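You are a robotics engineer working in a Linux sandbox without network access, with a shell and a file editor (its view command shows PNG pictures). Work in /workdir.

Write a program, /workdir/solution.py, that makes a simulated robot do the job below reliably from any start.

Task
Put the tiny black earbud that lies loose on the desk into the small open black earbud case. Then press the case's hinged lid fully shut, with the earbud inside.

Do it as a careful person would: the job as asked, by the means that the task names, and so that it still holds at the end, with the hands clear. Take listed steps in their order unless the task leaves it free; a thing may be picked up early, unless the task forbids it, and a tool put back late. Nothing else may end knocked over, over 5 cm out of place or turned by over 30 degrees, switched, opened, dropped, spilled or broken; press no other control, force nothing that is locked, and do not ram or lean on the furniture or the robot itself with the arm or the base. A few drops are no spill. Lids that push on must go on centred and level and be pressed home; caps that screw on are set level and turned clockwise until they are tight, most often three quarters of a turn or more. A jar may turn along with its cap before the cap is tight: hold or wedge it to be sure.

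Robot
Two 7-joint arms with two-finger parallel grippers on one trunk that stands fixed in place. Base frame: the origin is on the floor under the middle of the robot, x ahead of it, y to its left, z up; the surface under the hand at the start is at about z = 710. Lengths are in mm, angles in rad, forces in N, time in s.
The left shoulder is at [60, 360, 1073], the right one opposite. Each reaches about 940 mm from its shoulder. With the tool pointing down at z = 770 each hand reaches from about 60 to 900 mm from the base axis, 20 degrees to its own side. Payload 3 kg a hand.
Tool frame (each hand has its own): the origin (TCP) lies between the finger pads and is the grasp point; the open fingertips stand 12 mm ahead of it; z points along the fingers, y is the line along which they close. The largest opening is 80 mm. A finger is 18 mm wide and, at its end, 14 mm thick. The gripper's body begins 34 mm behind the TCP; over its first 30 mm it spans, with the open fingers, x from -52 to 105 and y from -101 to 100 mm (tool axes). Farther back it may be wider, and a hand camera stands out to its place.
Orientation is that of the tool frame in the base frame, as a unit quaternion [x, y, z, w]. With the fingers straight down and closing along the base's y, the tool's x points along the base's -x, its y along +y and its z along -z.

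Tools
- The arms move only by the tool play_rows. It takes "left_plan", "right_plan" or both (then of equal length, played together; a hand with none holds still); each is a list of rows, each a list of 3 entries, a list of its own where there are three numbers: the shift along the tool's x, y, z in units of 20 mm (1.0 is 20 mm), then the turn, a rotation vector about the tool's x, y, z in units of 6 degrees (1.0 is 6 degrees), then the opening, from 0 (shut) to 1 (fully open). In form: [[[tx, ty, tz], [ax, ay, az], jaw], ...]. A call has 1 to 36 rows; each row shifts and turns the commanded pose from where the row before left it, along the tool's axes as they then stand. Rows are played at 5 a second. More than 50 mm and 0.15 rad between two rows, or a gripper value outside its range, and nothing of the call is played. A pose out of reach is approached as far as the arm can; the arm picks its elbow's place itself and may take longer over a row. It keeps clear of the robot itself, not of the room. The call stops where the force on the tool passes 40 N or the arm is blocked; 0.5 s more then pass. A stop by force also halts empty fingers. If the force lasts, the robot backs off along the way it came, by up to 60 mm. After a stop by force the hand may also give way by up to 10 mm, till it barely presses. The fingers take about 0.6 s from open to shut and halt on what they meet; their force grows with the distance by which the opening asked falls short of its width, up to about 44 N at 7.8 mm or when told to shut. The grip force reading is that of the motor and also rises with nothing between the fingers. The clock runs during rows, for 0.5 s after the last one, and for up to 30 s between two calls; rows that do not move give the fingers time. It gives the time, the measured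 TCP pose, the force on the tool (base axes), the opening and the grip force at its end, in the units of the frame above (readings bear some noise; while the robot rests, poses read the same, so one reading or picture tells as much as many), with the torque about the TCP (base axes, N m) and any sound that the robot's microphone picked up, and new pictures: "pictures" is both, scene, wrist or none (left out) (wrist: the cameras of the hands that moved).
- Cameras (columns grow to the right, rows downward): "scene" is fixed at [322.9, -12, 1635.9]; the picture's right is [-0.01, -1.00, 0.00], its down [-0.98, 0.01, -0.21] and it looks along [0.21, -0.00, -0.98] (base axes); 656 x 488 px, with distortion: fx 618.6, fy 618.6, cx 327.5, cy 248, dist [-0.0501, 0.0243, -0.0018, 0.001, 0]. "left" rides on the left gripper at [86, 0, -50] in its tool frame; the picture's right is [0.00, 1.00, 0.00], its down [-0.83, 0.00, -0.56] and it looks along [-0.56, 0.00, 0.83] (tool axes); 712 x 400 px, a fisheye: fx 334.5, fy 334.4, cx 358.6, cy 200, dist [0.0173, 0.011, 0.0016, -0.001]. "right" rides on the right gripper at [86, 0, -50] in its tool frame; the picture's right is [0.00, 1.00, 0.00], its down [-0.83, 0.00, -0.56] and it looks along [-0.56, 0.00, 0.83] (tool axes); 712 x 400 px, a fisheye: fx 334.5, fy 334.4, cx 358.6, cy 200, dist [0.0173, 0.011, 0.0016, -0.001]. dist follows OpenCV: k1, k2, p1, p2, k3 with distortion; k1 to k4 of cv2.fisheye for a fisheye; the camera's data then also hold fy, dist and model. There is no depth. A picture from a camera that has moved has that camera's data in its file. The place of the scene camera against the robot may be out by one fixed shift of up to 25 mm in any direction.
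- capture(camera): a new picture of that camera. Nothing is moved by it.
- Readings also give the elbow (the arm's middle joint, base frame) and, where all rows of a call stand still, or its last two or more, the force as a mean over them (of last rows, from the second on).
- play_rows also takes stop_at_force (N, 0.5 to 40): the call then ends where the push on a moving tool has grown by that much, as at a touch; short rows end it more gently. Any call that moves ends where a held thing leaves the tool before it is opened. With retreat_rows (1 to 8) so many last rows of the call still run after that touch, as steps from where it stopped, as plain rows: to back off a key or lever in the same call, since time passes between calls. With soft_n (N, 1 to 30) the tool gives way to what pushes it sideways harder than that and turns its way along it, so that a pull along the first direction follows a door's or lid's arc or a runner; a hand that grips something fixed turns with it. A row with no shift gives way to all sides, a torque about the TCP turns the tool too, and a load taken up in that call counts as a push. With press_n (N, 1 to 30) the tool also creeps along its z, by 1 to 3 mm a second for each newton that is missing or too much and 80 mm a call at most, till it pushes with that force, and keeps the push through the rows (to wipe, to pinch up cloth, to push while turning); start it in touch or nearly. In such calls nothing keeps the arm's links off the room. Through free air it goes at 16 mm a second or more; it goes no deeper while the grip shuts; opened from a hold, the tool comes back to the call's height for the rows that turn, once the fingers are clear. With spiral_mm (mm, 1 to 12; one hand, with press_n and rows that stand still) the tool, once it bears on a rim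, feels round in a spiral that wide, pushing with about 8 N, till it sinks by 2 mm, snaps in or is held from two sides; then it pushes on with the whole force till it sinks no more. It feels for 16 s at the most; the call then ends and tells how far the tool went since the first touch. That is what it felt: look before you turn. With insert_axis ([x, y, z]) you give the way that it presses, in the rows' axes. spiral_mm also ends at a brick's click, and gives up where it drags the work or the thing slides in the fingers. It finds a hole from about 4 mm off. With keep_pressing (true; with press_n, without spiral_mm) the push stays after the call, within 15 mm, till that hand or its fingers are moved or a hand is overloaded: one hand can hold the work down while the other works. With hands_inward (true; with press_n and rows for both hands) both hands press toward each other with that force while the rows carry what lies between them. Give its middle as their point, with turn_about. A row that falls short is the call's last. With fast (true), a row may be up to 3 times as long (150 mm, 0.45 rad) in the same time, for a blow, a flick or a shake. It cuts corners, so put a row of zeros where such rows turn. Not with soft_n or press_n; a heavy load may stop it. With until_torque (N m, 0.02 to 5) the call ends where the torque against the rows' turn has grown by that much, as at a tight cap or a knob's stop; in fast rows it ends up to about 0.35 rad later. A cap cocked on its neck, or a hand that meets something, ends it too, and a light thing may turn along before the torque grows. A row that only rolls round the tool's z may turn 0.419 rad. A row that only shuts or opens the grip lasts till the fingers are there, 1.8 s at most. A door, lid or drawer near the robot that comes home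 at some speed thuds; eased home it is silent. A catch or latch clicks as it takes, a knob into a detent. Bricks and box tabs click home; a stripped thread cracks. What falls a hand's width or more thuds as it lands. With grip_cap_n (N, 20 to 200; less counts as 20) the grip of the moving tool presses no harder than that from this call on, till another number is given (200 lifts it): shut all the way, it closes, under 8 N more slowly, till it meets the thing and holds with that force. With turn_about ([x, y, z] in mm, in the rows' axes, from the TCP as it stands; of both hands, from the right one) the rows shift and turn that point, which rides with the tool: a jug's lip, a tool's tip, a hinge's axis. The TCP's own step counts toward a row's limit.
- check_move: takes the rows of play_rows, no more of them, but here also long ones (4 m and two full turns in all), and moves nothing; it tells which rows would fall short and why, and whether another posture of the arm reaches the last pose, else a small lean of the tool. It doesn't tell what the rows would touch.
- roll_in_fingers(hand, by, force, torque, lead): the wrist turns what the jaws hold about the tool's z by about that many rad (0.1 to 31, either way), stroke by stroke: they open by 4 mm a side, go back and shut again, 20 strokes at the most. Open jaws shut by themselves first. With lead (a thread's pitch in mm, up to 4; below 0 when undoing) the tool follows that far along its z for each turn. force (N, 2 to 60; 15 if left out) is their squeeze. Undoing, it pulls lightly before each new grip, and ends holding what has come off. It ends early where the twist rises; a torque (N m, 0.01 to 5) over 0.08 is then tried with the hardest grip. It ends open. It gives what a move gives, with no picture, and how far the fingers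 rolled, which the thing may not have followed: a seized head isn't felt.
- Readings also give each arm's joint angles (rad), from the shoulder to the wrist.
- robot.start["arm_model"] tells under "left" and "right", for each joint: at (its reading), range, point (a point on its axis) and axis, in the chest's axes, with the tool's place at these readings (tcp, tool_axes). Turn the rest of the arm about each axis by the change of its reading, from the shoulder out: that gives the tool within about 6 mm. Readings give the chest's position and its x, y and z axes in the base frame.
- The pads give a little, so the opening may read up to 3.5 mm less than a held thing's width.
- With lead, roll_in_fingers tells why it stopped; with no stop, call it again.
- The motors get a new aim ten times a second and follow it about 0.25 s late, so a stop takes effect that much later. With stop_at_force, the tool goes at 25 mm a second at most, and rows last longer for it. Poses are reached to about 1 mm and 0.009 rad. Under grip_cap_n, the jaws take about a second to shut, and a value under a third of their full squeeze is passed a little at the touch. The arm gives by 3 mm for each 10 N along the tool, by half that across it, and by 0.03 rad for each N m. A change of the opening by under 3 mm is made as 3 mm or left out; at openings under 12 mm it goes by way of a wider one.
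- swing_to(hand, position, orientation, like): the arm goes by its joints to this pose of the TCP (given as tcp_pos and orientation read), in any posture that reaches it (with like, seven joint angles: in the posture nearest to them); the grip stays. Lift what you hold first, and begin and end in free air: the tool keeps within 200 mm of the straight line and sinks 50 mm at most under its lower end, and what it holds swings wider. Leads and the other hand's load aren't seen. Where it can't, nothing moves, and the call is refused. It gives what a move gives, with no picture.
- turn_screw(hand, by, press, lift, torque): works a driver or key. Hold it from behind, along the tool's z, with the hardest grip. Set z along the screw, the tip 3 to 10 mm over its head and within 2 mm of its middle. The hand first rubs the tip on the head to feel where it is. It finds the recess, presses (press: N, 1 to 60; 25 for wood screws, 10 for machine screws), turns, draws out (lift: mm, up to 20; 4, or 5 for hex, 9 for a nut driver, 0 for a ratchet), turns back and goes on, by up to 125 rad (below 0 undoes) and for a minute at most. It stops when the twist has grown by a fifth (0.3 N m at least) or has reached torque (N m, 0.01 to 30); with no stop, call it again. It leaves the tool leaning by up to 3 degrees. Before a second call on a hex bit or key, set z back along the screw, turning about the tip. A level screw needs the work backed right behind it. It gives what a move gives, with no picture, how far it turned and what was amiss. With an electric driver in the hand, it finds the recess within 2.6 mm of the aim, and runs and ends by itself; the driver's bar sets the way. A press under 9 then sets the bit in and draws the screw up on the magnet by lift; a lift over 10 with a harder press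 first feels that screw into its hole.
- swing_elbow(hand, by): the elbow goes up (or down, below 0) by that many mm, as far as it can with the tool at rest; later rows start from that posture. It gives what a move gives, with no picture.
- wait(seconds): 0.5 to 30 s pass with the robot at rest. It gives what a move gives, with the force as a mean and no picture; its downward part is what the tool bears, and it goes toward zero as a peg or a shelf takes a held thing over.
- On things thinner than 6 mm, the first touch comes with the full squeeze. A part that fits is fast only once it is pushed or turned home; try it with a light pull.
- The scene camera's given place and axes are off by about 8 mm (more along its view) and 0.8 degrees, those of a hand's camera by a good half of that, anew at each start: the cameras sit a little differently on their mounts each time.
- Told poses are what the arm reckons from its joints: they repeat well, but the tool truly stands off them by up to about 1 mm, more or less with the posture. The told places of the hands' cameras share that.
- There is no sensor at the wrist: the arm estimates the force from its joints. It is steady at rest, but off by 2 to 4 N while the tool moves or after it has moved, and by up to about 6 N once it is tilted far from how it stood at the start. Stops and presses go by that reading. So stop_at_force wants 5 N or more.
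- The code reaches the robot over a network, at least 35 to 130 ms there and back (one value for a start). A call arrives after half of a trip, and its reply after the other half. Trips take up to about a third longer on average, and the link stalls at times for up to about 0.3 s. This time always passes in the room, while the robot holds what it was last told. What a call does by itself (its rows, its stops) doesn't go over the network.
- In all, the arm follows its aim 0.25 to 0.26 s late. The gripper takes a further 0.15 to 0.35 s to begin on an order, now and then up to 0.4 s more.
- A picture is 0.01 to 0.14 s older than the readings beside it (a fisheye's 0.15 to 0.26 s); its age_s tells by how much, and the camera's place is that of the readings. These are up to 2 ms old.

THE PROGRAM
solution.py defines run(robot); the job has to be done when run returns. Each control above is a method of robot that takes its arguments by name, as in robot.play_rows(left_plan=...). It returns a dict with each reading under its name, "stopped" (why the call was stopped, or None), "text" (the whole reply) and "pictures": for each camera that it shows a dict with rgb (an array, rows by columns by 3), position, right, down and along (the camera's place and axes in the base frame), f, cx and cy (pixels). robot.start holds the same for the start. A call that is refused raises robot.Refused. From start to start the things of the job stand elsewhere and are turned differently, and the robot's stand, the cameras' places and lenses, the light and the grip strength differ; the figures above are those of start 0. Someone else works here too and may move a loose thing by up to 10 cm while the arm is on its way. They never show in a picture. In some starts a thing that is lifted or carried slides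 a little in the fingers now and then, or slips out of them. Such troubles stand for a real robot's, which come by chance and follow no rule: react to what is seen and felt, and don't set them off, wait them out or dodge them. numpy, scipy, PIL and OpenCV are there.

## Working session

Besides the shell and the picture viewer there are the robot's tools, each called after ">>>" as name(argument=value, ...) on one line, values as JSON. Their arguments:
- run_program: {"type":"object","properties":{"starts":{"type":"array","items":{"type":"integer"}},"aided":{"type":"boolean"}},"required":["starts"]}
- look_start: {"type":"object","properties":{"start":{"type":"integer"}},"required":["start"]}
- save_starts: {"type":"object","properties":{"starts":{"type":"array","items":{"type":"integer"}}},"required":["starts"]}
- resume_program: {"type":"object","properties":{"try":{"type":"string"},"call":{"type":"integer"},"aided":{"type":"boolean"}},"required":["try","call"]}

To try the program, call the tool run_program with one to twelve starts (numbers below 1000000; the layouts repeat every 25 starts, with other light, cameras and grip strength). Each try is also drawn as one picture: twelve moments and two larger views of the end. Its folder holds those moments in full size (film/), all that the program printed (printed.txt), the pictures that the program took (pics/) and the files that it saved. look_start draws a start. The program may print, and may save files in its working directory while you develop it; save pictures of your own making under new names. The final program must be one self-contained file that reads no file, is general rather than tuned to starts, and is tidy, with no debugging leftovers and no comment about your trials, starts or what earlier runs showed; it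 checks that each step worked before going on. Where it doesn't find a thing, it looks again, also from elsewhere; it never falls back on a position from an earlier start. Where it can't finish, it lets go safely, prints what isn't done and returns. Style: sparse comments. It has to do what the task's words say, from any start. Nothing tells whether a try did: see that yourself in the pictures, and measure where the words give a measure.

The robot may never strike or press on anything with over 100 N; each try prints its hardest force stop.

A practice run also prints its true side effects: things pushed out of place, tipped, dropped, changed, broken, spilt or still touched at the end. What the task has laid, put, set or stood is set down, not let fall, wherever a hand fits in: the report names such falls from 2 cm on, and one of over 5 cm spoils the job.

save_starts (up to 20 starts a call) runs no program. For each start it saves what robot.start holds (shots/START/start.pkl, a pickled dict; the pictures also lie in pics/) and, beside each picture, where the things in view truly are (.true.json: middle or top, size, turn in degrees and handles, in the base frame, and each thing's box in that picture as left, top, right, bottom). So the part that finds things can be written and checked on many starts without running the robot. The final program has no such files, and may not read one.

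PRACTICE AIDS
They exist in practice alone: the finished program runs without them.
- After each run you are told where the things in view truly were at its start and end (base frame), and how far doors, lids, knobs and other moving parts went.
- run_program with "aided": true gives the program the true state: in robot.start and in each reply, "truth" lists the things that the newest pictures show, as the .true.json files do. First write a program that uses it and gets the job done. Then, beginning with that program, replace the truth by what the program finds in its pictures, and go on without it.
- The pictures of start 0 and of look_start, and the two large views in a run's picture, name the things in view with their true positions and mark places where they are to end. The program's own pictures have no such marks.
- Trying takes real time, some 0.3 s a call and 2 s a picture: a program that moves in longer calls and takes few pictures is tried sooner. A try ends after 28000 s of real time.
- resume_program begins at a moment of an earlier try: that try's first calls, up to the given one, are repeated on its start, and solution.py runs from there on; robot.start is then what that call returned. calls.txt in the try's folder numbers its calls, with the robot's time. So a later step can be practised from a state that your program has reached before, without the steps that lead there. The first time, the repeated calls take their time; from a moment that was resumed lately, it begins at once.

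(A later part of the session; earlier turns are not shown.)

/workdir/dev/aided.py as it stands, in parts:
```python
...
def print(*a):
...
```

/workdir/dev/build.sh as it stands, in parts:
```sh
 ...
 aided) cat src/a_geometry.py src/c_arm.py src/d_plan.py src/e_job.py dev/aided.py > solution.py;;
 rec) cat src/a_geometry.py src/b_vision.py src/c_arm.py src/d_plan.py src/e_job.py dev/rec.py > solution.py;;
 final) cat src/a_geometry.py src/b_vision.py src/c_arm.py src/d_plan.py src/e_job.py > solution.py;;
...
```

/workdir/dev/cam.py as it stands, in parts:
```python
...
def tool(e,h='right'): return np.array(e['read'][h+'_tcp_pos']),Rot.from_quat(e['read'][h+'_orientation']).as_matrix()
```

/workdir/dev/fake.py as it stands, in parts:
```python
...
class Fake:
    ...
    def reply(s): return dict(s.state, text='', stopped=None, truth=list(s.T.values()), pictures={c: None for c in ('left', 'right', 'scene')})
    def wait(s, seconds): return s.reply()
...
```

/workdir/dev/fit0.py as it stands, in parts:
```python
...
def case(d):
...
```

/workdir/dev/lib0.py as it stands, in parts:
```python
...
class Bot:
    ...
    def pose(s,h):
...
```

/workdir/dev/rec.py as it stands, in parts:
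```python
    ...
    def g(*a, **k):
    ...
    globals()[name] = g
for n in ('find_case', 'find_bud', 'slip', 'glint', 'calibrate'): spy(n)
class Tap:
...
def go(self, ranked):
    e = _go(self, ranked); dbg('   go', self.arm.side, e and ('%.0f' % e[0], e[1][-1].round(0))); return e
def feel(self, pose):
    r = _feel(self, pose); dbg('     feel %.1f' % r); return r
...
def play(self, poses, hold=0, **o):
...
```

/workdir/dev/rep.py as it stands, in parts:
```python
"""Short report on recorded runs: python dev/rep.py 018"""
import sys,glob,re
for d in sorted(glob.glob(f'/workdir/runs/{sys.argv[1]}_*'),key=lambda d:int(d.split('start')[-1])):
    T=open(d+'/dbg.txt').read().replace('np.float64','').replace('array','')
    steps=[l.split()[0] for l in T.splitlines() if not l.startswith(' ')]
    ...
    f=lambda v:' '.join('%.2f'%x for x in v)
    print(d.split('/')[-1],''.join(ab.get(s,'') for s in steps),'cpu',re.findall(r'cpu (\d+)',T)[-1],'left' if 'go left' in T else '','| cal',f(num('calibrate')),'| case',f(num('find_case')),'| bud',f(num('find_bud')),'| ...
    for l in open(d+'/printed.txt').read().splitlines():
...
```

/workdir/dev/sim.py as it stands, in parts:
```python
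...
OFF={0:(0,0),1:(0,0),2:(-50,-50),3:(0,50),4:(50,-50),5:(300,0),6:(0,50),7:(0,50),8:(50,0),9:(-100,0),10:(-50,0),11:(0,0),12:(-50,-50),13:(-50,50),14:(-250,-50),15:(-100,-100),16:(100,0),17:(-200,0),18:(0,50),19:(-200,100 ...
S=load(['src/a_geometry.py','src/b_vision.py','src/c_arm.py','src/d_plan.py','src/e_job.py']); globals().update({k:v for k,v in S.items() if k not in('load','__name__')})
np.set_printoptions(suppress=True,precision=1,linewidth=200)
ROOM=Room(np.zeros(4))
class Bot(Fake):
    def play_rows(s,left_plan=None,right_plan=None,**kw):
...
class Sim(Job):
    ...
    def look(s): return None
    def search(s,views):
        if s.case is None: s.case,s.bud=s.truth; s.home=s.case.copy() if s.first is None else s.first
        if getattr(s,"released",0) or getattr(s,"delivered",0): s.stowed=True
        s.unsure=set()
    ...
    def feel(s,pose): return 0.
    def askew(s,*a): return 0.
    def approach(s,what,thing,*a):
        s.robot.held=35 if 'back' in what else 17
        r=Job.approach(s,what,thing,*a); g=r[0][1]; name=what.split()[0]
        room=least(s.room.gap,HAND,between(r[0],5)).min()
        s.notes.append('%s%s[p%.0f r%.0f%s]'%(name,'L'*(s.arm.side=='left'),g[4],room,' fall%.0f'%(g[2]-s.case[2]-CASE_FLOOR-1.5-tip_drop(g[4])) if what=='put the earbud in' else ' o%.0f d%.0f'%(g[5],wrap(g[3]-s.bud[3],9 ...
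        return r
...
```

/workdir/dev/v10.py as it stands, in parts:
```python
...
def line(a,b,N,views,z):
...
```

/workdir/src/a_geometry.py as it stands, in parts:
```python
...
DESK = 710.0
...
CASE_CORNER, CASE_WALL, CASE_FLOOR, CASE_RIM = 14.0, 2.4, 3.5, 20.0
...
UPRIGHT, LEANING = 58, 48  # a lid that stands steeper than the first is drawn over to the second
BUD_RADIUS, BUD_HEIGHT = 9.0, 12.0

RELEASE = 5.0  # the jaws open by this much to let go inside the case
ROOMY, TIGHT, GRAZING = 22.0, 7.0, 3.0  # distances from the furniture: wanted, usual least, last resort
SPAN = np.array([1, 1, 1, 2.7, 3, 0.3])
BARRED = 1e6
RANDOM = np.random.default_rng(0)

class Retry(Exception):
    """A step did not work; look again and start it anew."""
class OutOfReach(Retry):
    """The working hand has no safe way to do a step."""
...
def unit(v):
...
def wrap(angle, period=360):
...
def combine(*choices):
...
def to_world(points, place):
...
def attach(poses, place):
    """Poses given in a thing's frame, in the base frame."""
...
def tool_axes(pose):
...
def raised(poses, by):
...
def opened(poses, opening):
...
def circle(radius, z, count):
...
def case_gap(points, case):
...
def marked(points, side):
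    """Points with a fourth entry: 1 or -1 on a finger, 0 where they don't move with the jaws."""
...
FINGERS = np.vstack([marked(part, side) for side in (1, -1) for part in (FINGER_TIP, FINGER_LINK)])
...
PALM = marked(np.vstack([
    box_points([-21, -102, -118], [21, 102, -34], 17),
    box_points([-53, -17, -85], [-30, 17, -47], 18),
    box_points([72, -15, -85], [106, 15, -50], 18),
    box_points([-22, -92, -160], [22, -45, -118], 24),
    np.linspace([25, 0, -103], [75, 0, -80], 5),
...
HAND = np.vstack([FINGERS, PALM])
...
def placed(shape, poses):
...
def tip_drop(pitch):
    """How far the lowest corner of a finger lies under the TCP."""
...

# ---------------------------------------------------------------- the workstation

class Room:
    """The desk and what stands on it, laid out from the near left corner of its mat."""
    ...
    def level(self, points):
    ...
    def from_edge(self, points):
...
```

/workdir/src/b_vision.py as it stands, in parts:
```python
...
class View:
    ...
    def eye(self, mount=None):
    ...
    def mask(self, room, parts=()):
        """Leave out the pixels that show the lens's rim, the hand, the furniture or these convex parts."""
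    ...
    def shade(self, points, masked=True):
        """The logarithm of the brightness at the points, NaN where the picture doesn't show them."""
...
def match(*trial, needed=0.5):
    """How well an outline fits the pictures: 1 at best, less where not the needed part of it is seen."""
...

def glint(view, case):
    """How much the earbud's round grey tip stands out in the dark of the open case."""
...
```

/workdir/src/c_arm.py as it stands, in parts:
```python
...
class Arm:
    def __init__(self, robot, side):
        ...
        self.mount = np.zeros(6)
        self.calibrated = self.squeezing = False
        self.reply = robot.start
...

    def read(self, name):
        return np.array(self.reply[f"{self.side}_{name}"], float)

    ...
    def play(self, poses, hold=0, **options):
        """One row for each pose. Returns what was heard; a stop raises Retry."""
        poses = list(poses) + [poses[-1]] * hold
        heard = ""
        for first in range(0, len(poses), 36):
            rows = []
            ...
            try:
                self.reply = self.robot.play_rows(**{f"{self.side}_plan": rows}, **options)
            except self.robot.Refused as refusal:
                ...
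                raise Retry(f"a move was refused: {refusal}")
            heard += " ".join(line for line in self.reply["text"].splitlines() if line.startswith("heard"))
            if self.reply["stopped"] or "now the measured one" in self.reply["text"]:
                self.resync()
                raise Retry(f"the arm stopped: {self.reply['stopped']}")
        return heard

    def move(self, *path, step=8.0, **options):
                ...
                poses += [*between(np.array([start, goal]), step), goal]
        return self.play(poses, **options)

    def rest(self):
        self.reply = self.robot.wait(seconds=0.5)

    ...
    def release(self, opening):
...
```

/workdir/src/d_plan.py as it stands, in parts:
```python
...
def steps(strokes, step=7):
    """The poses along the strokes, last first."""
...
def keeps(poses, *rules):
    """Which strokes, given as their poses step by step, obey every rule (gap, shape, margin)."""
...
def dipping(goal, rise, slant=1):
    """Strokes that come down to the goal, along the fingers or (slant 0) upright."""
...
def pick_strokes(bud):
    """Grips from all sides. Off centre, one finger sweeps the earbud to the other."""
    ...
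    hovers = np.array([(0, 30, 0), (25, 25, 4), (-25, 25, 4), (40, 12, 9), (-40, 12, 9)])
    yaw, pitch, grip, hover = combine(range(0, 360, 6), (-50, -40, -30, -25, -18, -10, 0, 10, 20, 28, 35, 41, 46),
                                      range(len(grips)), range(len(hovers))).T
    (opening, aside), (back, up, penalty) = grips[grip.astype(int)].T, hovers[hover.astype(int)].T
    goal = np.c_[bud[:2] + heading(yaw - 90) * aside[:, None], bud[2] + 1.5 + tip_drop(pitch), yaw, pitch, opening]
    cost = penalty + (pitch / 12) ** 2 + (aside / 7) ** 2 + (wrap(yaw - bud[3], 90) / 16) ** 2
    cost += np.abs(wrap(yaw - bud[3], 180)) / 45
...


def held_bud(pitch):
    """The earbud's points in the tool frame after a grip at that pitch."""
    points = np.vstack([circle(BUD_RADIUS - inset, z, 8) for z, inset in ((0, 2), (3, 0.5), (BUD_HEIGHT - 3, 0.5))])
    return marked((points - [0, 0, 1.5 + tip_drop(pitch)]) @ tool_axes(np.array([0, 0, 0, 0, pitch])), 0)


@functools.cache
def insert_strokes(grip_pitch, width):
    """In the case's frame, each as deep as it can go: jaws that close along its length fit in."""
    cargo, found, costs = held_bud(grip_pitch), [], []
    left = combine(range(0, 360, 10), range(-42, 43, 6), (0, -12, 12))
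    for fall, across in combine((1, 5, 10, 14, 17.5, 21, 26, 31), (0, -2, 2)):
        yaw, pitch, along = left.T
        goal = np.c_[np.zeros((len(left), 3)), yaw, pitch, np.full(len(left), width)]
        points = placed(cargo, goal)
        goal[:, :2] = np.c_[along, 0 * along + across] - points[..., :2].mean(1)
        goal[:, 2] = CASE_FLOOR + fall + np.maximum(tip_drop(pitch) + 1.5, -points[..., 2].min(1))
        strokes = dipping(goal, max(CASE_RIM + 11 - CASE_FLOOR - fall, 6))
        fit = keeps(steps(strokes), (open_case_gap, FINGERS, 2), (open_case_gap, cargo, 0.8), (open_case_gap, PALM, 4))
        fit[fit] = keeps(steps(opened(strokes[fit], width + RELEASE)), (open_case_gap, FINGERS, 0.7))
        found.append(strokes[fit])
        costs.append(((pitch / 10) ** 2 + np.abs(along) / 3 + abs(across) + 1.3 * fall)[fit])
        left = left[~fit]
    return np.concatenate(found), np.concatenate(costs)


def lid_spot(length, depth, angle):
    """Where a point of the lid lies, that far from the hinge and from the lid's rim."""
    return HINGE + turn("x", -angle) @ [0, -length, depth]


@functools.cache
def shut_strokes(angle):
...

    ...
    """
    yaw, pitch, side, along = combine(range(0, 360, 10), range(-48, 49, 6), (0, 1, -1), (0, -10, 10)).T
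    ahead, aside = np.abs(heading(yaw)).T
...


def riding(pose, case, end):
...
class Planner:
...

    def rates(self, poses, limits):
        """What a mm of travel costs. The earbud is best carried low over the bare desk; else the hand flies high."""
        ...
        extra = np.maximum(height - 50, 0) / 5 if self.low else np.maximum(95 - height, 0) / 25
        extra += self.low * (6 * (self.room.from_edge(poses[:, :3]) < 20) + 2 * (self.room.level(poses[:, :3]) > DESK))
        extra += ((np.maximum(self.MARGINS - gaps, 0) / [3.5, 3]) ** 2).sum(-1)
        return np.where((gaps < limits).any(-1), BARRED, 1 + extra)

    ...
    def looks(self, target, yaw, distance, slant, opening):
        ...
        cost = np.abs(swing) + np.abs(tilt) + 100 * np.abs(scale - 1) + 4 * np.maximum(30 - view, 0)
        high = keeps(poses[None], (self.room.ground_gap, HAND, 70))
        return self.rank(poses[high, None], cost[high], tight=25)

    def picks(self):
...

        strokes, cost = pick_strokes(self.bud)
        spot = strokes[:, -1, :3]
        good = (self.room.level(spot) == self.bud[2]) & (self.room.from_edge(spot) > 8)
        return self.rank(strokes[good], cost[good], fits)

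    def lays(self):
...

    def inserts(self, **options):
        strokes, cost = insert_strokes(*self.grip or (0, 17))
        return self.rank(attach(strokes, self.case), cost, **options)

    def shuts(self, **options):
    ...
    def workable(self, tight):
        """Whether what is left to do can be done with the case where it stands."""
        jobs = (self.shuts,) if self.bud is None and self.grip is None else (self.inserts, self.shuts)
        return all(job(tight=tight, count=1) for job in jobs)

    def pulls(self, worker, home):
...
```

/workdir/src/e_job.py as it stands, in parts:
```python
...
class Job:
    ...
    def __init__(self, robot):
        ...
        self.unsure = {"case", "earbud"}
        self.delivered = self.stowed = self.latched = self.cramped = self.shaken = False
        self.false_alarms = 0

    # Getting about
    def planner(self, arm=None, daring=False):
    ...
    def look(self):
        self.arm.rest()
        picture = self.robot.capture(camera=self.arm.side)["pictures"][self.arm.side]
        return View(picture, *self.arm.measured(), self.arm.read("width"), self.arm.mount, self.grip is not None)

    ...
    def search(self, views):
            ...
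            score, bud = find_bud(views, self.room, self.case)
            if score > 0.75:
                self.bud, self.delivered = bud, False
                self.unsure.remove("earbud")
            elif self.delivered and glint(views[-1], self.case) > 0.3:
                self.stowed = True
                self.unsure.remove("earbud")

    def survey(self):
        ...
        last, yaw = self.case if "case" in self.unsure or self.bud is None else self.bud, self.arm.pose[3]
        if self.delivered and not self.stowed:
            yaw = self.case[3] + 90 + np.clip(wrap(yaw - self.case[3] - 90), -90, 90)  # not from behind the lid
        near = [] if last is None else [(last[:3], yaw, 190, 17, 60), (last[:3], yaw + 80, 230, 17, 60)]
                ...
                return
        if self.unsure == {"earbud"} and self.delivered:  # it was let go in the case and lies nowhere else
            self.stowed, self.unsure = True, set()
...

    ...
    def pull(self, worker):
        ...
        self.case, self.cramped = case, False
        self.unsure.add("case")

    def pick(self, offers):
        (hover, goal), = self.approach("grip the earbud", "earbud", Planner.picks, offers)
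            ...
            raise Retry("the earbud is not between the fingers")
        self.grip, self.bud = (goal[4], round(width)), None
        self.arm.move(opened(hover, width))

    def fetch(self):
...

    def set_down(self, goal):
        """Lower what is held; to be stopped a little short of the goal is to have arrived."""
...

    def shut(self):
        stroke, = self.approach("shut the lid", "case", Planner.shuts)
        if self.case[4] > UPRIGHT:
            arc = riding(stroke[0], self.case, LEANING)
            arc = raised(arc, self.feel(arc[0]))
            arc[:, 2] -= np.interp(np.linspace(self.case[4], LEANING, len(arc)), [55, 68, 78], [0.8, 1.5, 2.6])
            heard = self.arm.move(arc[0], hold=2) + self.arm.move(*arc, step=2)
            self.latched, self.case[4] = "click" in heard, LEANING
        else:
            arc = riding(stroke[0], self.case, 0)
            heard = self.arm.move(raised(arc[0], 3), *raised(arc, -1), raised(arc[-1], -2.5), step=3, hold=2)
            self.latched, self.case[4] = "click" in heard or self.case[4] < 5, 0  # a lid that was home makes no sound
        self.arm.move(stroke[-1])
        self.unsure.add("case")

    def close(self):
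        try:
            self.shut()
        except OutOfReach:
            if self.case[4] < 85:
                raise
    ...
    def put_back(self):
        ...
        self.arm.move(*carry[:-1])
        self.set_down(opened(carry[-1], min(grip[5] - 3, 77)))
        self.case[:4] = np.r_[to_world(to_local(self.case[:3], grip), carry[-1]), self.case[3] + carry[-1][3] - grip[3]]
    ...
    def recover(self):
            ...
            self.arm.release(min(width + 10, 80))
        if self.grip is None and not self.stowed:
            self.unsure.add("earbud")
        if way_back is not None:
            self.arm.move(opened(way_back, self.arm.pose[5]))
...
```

View /workdir/dev_a.png

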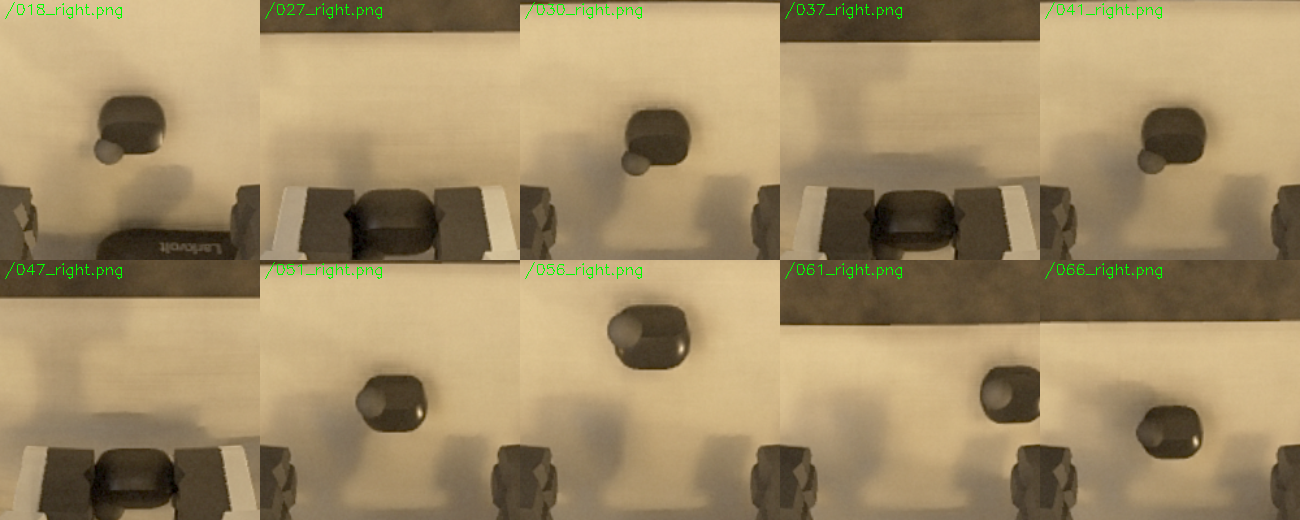

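```bash
cd /workdir; cp -r src src_bak5; python - <<'E'
def sub(s,a,b,n=1):
    assert s.count(a)>=1,a
    return s.replace(a,b) if n==0 else s.replace(a,b,n)
# ---- geometry
p='src/a_geometry.py'; s=open(p).read()
s=sub(s,"RELEASE = 5.0","PITCHES = np.arange(-48, 49, 6)\nRELEASE = 5.0")
s=sub(s,'''

# ---------------------------------------------------------------- the workstation''','''

def held_bud(pitch):
    """The earbud's points in the tool frame after a grip at that pitch."""
    points = np.vstack([circle(BUD_RADIUS - inset, z, 8) for z, inset in ((0, 2), (3, 0.5), (9, 0.5), (BUD_HEIGHT, 2))])
    return marked((points - [0, 0, 1.5 + tip_drop(pitch)]) @ tool_axes(np.array([0, 0, 0, 0, pitch])), 0)


# ---------------------------------------------------------------- the workstation''')
open(p,'w').write(s)
# ---- vision
p='src/b_vision.py'; s=open(p).read()
s=s[:s.index("def glint(")]+'''def askew(view, pitch):
    """By how much the held earbud is clearly off its seat between the fingers, across the line of sight."""
    middle = view.tcp + view.tool @ held_bud(pitch)[:, :3].mean(0)
    across, shifts = unit(np.cross(middle - view.eye(), view.tool[:, 1])), np.arange(-12, 13)
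    shades = view.shade(middle + np.add.outer([-12, 12, -6, 6], shifts)[..., None] * across, masked=False)
    votes = np.nan_to_num(np.tanh((np.fmin(*shades[:2]) - np.fmax(*shades[2:])) / 0.4))
    return abs(shifts[np.argmax(votes - 0.04 * np.abs(shifts))])


def filled(view, case):
    """How well the earbud's outline fits something lighter in the dark of the open case."""
    shifts = to_world(combine(np.arange(-22, 22.1, 1.2), np.arange(-8.4, 8.5, 1.2), [CASE_FLOOR]), case) - case[:3]
    shaded = case_gap(case[:3] + shifts + [0, 0, 8] + np.multiply.outer(range(0, 70, 2), unit(view.eye() - case[:3])), case)
    shifts, view = shifts[(shaded > 2).all(0)], view.mask(None)
    return max(-match([view], bud_outline, np.r_[case[:3], yaw], shifts, 1.5, needed=1).min(initial=0)
               for yaw in range(0, 360, 20))
'''
open(p,'w').write(s)
# ---- plan
p='src/d_plan.py'; s=open(p).read()
a=s.index("def held_bud(pitch)"); b=s.index("def lid_spot(")
s=s[:a]+'''@functools.cache
def insert_strokes(grip_pitch, width):
    """In the case's frame, each as deep as it can go: only jaws that close along its length fit in.

    An earbud that is let go at a tilt tumbles, and may end upright in the lid's way.
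    """
    cargo, found, costs = held_bud(grip_pitch), [], []
    left = combine(range(0, 360, 10), PITCHES, (0, -10, 10))
    left = left[np.abs(left[:, 1] - grip_pitch) <= np.where(left[:, 0] % 180 == 90, 24, 0)]
    for fall, across in combine((1, 3, 5, 8, 11, 14, 17.5, 21, 26, 31), (0, -2, 2, -4, 4)):
        yaw, pitch, along = left.T
        goal = np.c_[np.zeros((len(left), 3)), yaw, pitch, np.full(len(left), width)]
        points = placed(cargo, goal)
        goal[:, :2] = np.c_[along, 0 * along + across] - points[..., :2].mean(1)
        goal[:, 2] = CASE_FLOOR + fall + np.maximum(tip_drop(pitch) - 1.5, -points[..., 2].min(1))
        strokes = dipping(goal, max(CASE_RIM + 11 - CASE_FLOOR - fall, 6))
        fit = keeps(steps(strokes), (open_case_gap, FINGERS, 2), (open_case_gap, cargo, 0.8), (open_case_gap, PALM, 4))
        fit[fit] = keeps(steps(opened(strokes[fit], width + RELEASE)), (open_case_gap, FINGERS, 0.7))
        cost = (pitch / 12) ** 2 + np.abs(along) / 3 + abs(across) + np.abs(pitch - grip_pitch) * (0.2 + fall / 4)
        found.append(strokes[fit])
        costs.append(cost[fit] + 1.3 * fall + 25 * (fall > 20))
        left = left[~fit]
    return np.concatenate(found), np.concatenate(costs)


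'''+s[b:]
s=sub(s,"""    yaw, pitch, grip, hover = combine(range(0, 360, 6), (-50, -40, -30, -25, -18, -10, 0, 10, 20, 28, 35, 41, 46),
                                      range(len(grips)), range(len(hovers))).T""","""    yaw, pitch, grip, hover = combine(range(0, 360, 6), PITCHES, range(len(grips)), range(len(hovers))).T""")
s=sub(s,"(wrap(yaw - bud[3], 90) / 16) ** 2","(wrap(yaw - bud[3], 90) / 10) ** 2")
s=sub(s,"range(-48, 49, 6)","PITCHES",0)
s=sub(s,'''        strokes, cost = pick_strokes(self.bud)
        spot = strokes[:, -1, :3]
''','''        strokes, cost = pick_strokes(self.bud)
        prospects = self.prospects()
        cost += np.interp(strokes[:, -1, 4], PITCHES, np.minimum(prospects - prospects.min(), REGRIP))
        spot = strokes[:, -1, :3]
''')
s=sub(s,'''    def inserts(self, **options):
        strokes, cost = insert_strokes(*self.grip or (0, 17))
        return self.rank(attach(strokes, self.case), cost, **options)
''','''    def inserts(self, grip=None, **options):
        strokes, cost = insert_strokes(*grip or self.grip)
        return self.rank(attach(strokes, self.case), cost, **options)

    def prospects(self):
        """What putting the earbud in will cost after a grip at each pitch."""
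        return np.array([(self.inserts((pitch, 15), count=1) or [(BARRED,)])[0][0] for pitch in PITCHES])
''')
s=sub(s,'''        jobs = (self.shuts,) if self.bud is None and self.grip is None else (self.inserts, self.shuts)
        return all(job(tight=tight, count=1) for job in jobs)
''','''        if self.bud is not None:
            strokes, cost = map(np.concatenate, zip(*(insert_strokes(pitch, 15) for pitch in PITCHES[PITCHES > -30])))
            good = cost < (45 if tight > TIGHT else BARRED)
            if not self.rank(attach(strokes[good], self.case), cost[good], tight=tight, count=1):
                return False
        return bool(self.shuts(tight=tight, count=1))
''')
s=sub(s,'''        extra += self.low * (6 * (self.room.from_edge(poses[:, :3]) < 20) + 2 * (self.room.level(poses[:, :3]) > DESK))
''','''        extra += self.exposure(poses)
''')
s=sub(s,'''    def rates(self, poses, limits):''','''    def exposure(self, poses):
        """The harm if the earbud slipped here: it may bounce off the desk, and it is hard to see on the mat."""
        spot, height = poses[:, :3], poses[:, 2] - DESK
        return (self.grip is not None) * (6 * (self.room.from_edge(spot) < height / 2) + 2 * (self.room.level(spot) > DESK))

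    def rates(self, poses, limits):''')
s=sub(s,'''        high = keeps(poses[None], (self.room.ground_gap, HAND, 70))
        return self.rank(poses[high, None], cost[high], tight=25)''','''        high = keeps(poses[None], (self.room.ground_gap, HAND, 70))
        return self.rank(poses[high, None], (cost + 10 * self.exposure(poses))[high], tight=25)''')
open(p,'w').write(s)
p='src/a_geometry.py'; s=open(p).read()
s=sub(s,"BARRED = 1e6\n","REGRIP, BARRED = 35, 1e6  # costs, as the planner counts them\n")
open(p,'w').write(s)
# ---- arm
p='src/c_arm.py'; s=open(p).read()
s=sub(s,"self.calibrated = self.squeezing = False","self.calibrated = self.squeezing = self.clicked = False")
s=sub(s,'''    def read(self, name):''','''    def receive(self, reply):
        self.reply = reply
        self.clicked |= any(line.startswith("heard") and "click" in line for line in reply["text"].splitlines())

    def read(self, name):''')
s=sub(s,'''"""One row for each pose. Returns what was heard; a stop raises Retry."""''','''"""One row for each pose; a stop raises Retry."""''')
s=sub(s,'''        heard = ""\n''','')
s=sub(s,'''self.reply = self.robot.play_rows(**{f"{self.side}_plan": rows}, **options)''','''self.receive(self.robot.play_rows(**{f"{self.side}_plan": rows}, **options))''')
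s=sub(s,'''            heard += " ".join(line for line in self.reply["text"].splitlines() if line.startswith("heard"))\n''','')
s=sub(s,'''        return heard\n''','')
s=sub(s,"        return self.play(poses, **options)","        self.play(poses, **options)")
s=sub(s,"self.reply = self.robot.wait(seconds=0.5)","self.receive(self.robot.wait(seconds=0.5))")
open(p,'w').write(s)
# ---- job
p='src/e_job.py'; s=open(p).read()
s=sub(s,'''        self.delivered = self.stowed = self.latched = self.cramped = self.shaken = False
        self.false_alarms = 0
''','''        self.released = self.stowed = self.latched = self.cramped = self.ill_held = self.shaken = False
        self.picks = self.presses = self.false_alarms = self.glimpse = 0
''')
s=sub(s,'''            if score > 0.75:
                self.bud, self.delivered = bud, False
                self.unsure.remove("earbud")
            elif self.delivered and glint(views[-1], self.case) > 0.3:
                self.stowed = True
                self.unsure.remove("earbud")
''','''            if score > 0.7:
                self.bud, self.released, self.glimpse = bud, False, 0
                self.unsure.remove("earbud")
            elif self.picks:
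                self.glimpse = max(self.glimpse, filled(views[-1], self.case))
                if self.released and self.glimpse > 0.6:
                    self.stowed, self.unsure = True, set()
''')
s=sub(s,"        if self.delivered and not self.stowed:\n","        if self.bud is None and self.grip is None and self.picks and not self.stowed:\n")
s=sub(s,'''        if self.unsure == {"earbud"} and self.delivered:  # it was let go in the case and lies nowhere else''','''        if self.unsure == {"earbud"} and (self.released or self.glimpse > 0.64):  # it lies nowhere else''')
s=sub(s,'''        self.grip, self.bud = (goal[4], round(width)), None
        self.arm.move(opened(hover, width))
''','''        self.grip, self.bud, self.picks = (goal[4], round(width)), None, self.picks + 1
        self.arm.move(opened(hover, width))
        self.ill_held = askew(self.look(), goal[4]) > 2 or width > 19
''')
a=s.index("    def set_down(self, goal):"); b=s.index("    def feel(self, pose):")
s=s[:a]+'''    def set_down(self, goal, short):
        """Lower what is held and let go; a touch up to that far short of the goal counts as arriving."""
        try:
            self.arm.move(goal, stop_at_force=8)
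        except Retry:
            if self.arm.pose[2] > goal[2] + short or self.arm.read("width") < 8:
                raise
        self.arm.release(max(self.arm.read("width"), goal[5] - 2) + RELEASE)
        return self.arm.pose[5]

    def insert(self, offers):
        (hover, goal), = self.approach("put the earbud in", "case", Planner.inserts, offers)
        self.ill_held = True  # if it meets the rim, it has shifted in the fingers
        opening = self.set_down(goal, self.case[2] + CASE_RIM - 6 + tip_drop(goal[4]) - goal[2])
        self.grip, self.released, self.unsure = None, True, {"case", "earbud"}
        self.arm.move(opened(hover, opening))

    def lay_down(self):
        if not (entry := self.go(self.planner().lays())):
            raise OutOfReach("no safe way to lay the earbud down")
        self.way_back, goal = entry[1]
        opening = self.set_down(goal, 10)
        self.grip, self.bud, self.unsure = None, np.r_[goal[:2], DESK, goal[3]], {"case", "earbud"}
        self.arm.move(opened(self.way_back, opening))

    def deliver(self):
        """Put the earbud in, or lay it down where a better grip can be had."""
        offers = self.offers(Planner.inserts)
        cost = offers[0][1][0][0] if offers else BARRED
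        if self.picks < 5 and (self.ill_held or cost > self.planner().prospects()[PITCHES > -30].min() + REGRIP):
            return self.lay_down()
        try:
            self.insert(offers)
        except OutOfReach:
            self.cramped = True
            self.lay_down()

'''+s[b:]
a=s.index("    def shut(self):"); b=s.index("    def close(self):")
s=s[:a]+'''    def shut(self):
        stroke, = self.approach("shut the lid", "case", Planner.shuts)
        self.arm.clicked = False
        if self.case[4] > UPRIGHT:
            arc = riding(stroke[0], self.case, LEANING)
            arc = raised(arc, self.feel(arc[0]))
            arc[:, 2] -= np.interp(np.linspace(self.case[4], LEANING, len(arc)), [55, 68, 78], [0.8, 1.5, 2.6])
            self.arm.move(arc[0], hold=2)
            self.arm.move(*arc, step=2)
            self.case[4] = LEANING
        else:
            arc = riding(stroke[0], self.case, 0)
            self.presses += 1
            self.arm.move(raised(arc[0], 3), *raised(arc, -1), raised(arc[-1], -1.5 - self.presses), step=3, hold=2)
            self.latched, self.case[4] = self.case[4] == 0, 0  # a lid that was home already makes no sound
        self.arm.move(stroke[-1])
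        self.latched |= self.arm.clicked
        self.unsure.add("case")

'''+s[b:]
s=sub(s,'''    def close(self):
        try:''','''    def close(self):
        if self.presses > 4:
            raise OutOfReach("the lid does not stay down")
        try:''')
s=sub(s,"self.set_down(opened(carry[-1], min(grip[5] - 3, 77)))","self.set_down(opened(carry[-1], min(grip[5] - 3, 77)), 6)")
s=sub(s,'''        self.unsure.add("case")
        self.arm.rest()
        width''','''        self.arm.rest()
        width''')
s=sub(s,'''        if self.grip is None and not self.stowed:
            self.unsure.add("earbud")
''','''        if self.grip is None or not self.ill_held:
            self.unsure |= {"case"} if self.stowed or self.grip else {"case", "earbud"}
''')
open(p,'w').write(s)
p='dev/rec.py'; s=open(p).read()
s=sub(s,"'glint',","'filled', 'askew',"); open(p,'w').write(s)
p='dev/rep.py'; s=open(p).read()
s=sub(s,".replace('array','')",".replace('array','').replace('np.float32','').replace('np.int64','')")
s=sub(s,"'| glint',f(num('glint'))","'| askew',*map(int,num('askew')),'| filled',f(num('filled'))"); 
s+="    for l in T.splitlines():\n        if 'MIC' in l: print('      ',l)\n"
open(p,'w').write(s)
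p='dev/sim.py'; s=open(p).read()
s=sub(s,"    def askew(s,*a): return 0.\n","    def lay_down(s): s.notes.append('LAY'); Job.lay_down(s)\n")
s=sub(s,"ROOM=Room(np.zeros(4))\n","ROOM=Room(np.zeros(4)); S['askew']=lambda *a:0\n")
s=sub(s,"s.robot.held=35 if 'back' in what else 17","s.robot.held=35 if 'back' in what else 15")
s=sub(s,"    def search(s,views):\n","    def search(s,views):\n        if s.bud is not None and s.picks: s.bud[3]=s.bud[3]\n")
s=sub(s,"' fall%.0f'%(g[2]-s.case[2]-CASE_FLOOR-1.5-tip_drop(g[4]))","' fall%.0f tilt%.0f'%(placed(held_bud(s.grip[0]),g)[:,2].min()-s.case[2]-CASE_FLOOR,g[4]-s.grip[0])")
open(p,'w').write(s)
E
cd dev; export OMP_NUM_THREADS=1; (python sim.py $(seq 0 2 24) > /tmp/sa.txt 2>&1 & python sim.py $(seq 1 2 24) > /tmp/sb.txt 2>&1; wait); sort -n /tmp/s[ab].txt
```

```text
0 ok room 18 j 0.35 rows 283 laden 31 z48 stray 0.00 t16 grip[p-12 r31 o46 d1] put[p-12 r25 fall11 tilt0] shut[p-24 r23] shut[p-12 r24]
Trying again: no safe way to lay the earbud down.
1 ok room 20 j 0.19 rows 422 laden 34 z48 stray 0.70 t75 draw[p48 r23 90mm] grip[p-18 r65 o46 d3] put[p-18 r21 fall14 tilt0] shut[p-12 r24] shut[p0 r22] put[p-30 r22]
2 ok room 20 j 0.31 rows 359 laden 44 z51 stray 0.49 t15 draw[p-30 r21 30mm] grip[p-36 r21 o80 d10] put[p-36 r20 fall18 tilt0] shut[p0 r23] shut[p0 r23]
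3 ok room 12 j 0.30 rows 284 laden 35 z82 stray 0.00 t9 grip[p-24 r61 o46 d0] put[p-24 r13 fall18 tilt0] shut[p-36 r26] shut[p-18 r21]
4 ok room 13 j 0.36 rows 362 laden 37 z79 stray 0.46 t17 draw[p24 r26 30mm] grip[p-18 r27 o46 d7] put[p-18 r20 fall14 tilt0] shut[p18 r26] shut[p0 r21]
5 ok room 8 j 0.28 rows 449 laden 34 z81 stray 0.00 t12 gripL[p-30 r8 o80 d-3] putL[p-36 r21 fall26 tilt-6] shut[p-30 r25] shut[p-36 r29]
6 ok room 23 j 0.27 rows 256 laden 22 z47 stray 0.00 t4 grip[p-18 r62 o46 d0] put[p-24 r28 fall1 tilt-6] shut[p0 r24] shut[p0 r23]
7 ok room 10 j 0.29 rows 292 laden 27 z47 stray 0.00 t12 grip[p-6 r10 o80 d-32] put[p0 r31 fall1 tilt6] shut[p0 r35] shut[p0 r27]
8 ok room 14 j 0.28 rows 451 laden 64 z52 stray 0.70 t67 draw[p-30 r17 90mm] grip[p30 r21 o64 d3] put[p30 r23 fall14 tilt0] shut[p0 r24] shut[p0 r24] put[p-24 r15]
9 ok room 18 j 0.30 rows 296 laden 40 z50 stray 0.00 t6 grip[p-18 r25 o80 d34] put[p-18 r21 fall14 tilt0] shut[p0 r22] shut[p-24 r24]
10 ok room 20 j 0.23 rows 264 laden 24 z47 stray 0.00 t5 grip[p-18 r67 o46 d8] put[p-18 r29 fall1 tilt0] shut[p-42 r22] shut[p-12 r24]
11 ok room 18 j 0.14 rows 415 laden 43 z49 stray 0.70 t60 draw[p-36 r19 120mm] grip[p-18 r23 o46 d-3] put[p-18 r22 fall1 tilt0] shut[p-24 r22] shut[p-6 r23] put[p-24 r20]
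12 ok room 17 j 0.34 rows 258 laden 25 z44 stray 0.00 t7 grip[p0 r25 o46 d1] put[p0 r23 fall11 tilt0] shut[p0 r40] shut[p0 r37]
13 ok room 17 j 0.32 rows 284 laden 33 z46 stray 0.00 t5 grip[p-12 r24 o46 d-1] put[p-12 r27 fall1 tilt0] shut[p-30 r24] shut[p0 r24]
14 ok room 9 j 0.10 rows 332 laden 63 z141 stray 0.00 t12 grip[p0 r33 o46 d25] put[p0 r10 fall18 tilt0] shut[p-6 r20] shut[p0 r23]
15 ok room 17 j 0.13 rows 308 laden 40 z59 stray 0.00 t13 grip[p-24 r21 o80 d-20] put[p-24 r29 fall18 tilt0] shut[p0 r23] shut[p0 r27]
16 ok room 15 j 0.32 rows 454 laden 56 z48 stray 0.70 t63 draw[p-42 r19 105mm] grip[p18 r29 o46 d0] put[p24 r28 fall1 tilt6] shut[p12 r25] shut[p0 r22] put[p-30 r17]
17 ok room 13 j 0.23 rows 309 laden 47 z109 stray 0.00 t7 grip[p42 r13 o64 d13] LAY put[p42 r21 fall31 tilt0] shut[p0 r33] shut[p0 r39]
18 ok room 16 j 0.15 rows 438 laden 43 z47 stray 0.52 t54 draw[p-42 r27 105mm] grip[p12 r23 o64 d13] put[p24 r27 fall1 tilt12] shut[p-12 r22] shut[p-12 r23] put[p-24 r18]
19 ok room 11 j 0.34 rows 343 laden 57 z175 stray 0.00 t14 grip[p-12 r24 o64 d28] put[p-12 r11 fall18 tilt0] shut[p0 r20] shut[p0 r27]
20 ok room 13 j 0.30 rows 317 laden 25 z47 stray 0.81 t20 draw[p24 r23 30mm] grip[p36 r71 o64 d9] put[p36 r13 fall18 tilt0] shut[p48 r22] shut[p30 r24]
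21 ok room 8 j 0.34 rows 433 laden 52 z134 stray 0.63 t70 draw[p6 r20 45mm] grip[p18 r39 o46 d4] put[p18 r9 fall14 tilt0] shut[p6 r25] shut[p18 r22] put[p0 r8]
22 ok room 19 j 0.23 rows 370 laden 35 z49 stray 0.70 t39 draw[p-24 r23 60mm] grip[p-18 r27 o46 d0] put[p-24 r22 fall1 tilt-6] shut[p-24 r23] shut[p-24 r23] put[p-24 r22]
23 ok room 7 j 0.28 rows 313 laden 57 z53 stray 0.00 t10 grip[p-30 r7 o46 d-30] put[p-18 r23 fall1 tilt12] shut[p-24 r23] shut[p-18 r23]
24 ok room 23 j 0.33 rows 267 laden 32 z47 stray 0.00 t7 grip[p-18 r24 o46 d25] put[p-18 r70 fall1 tilt0] shut[p0 r31] shut[p0 r24]
```

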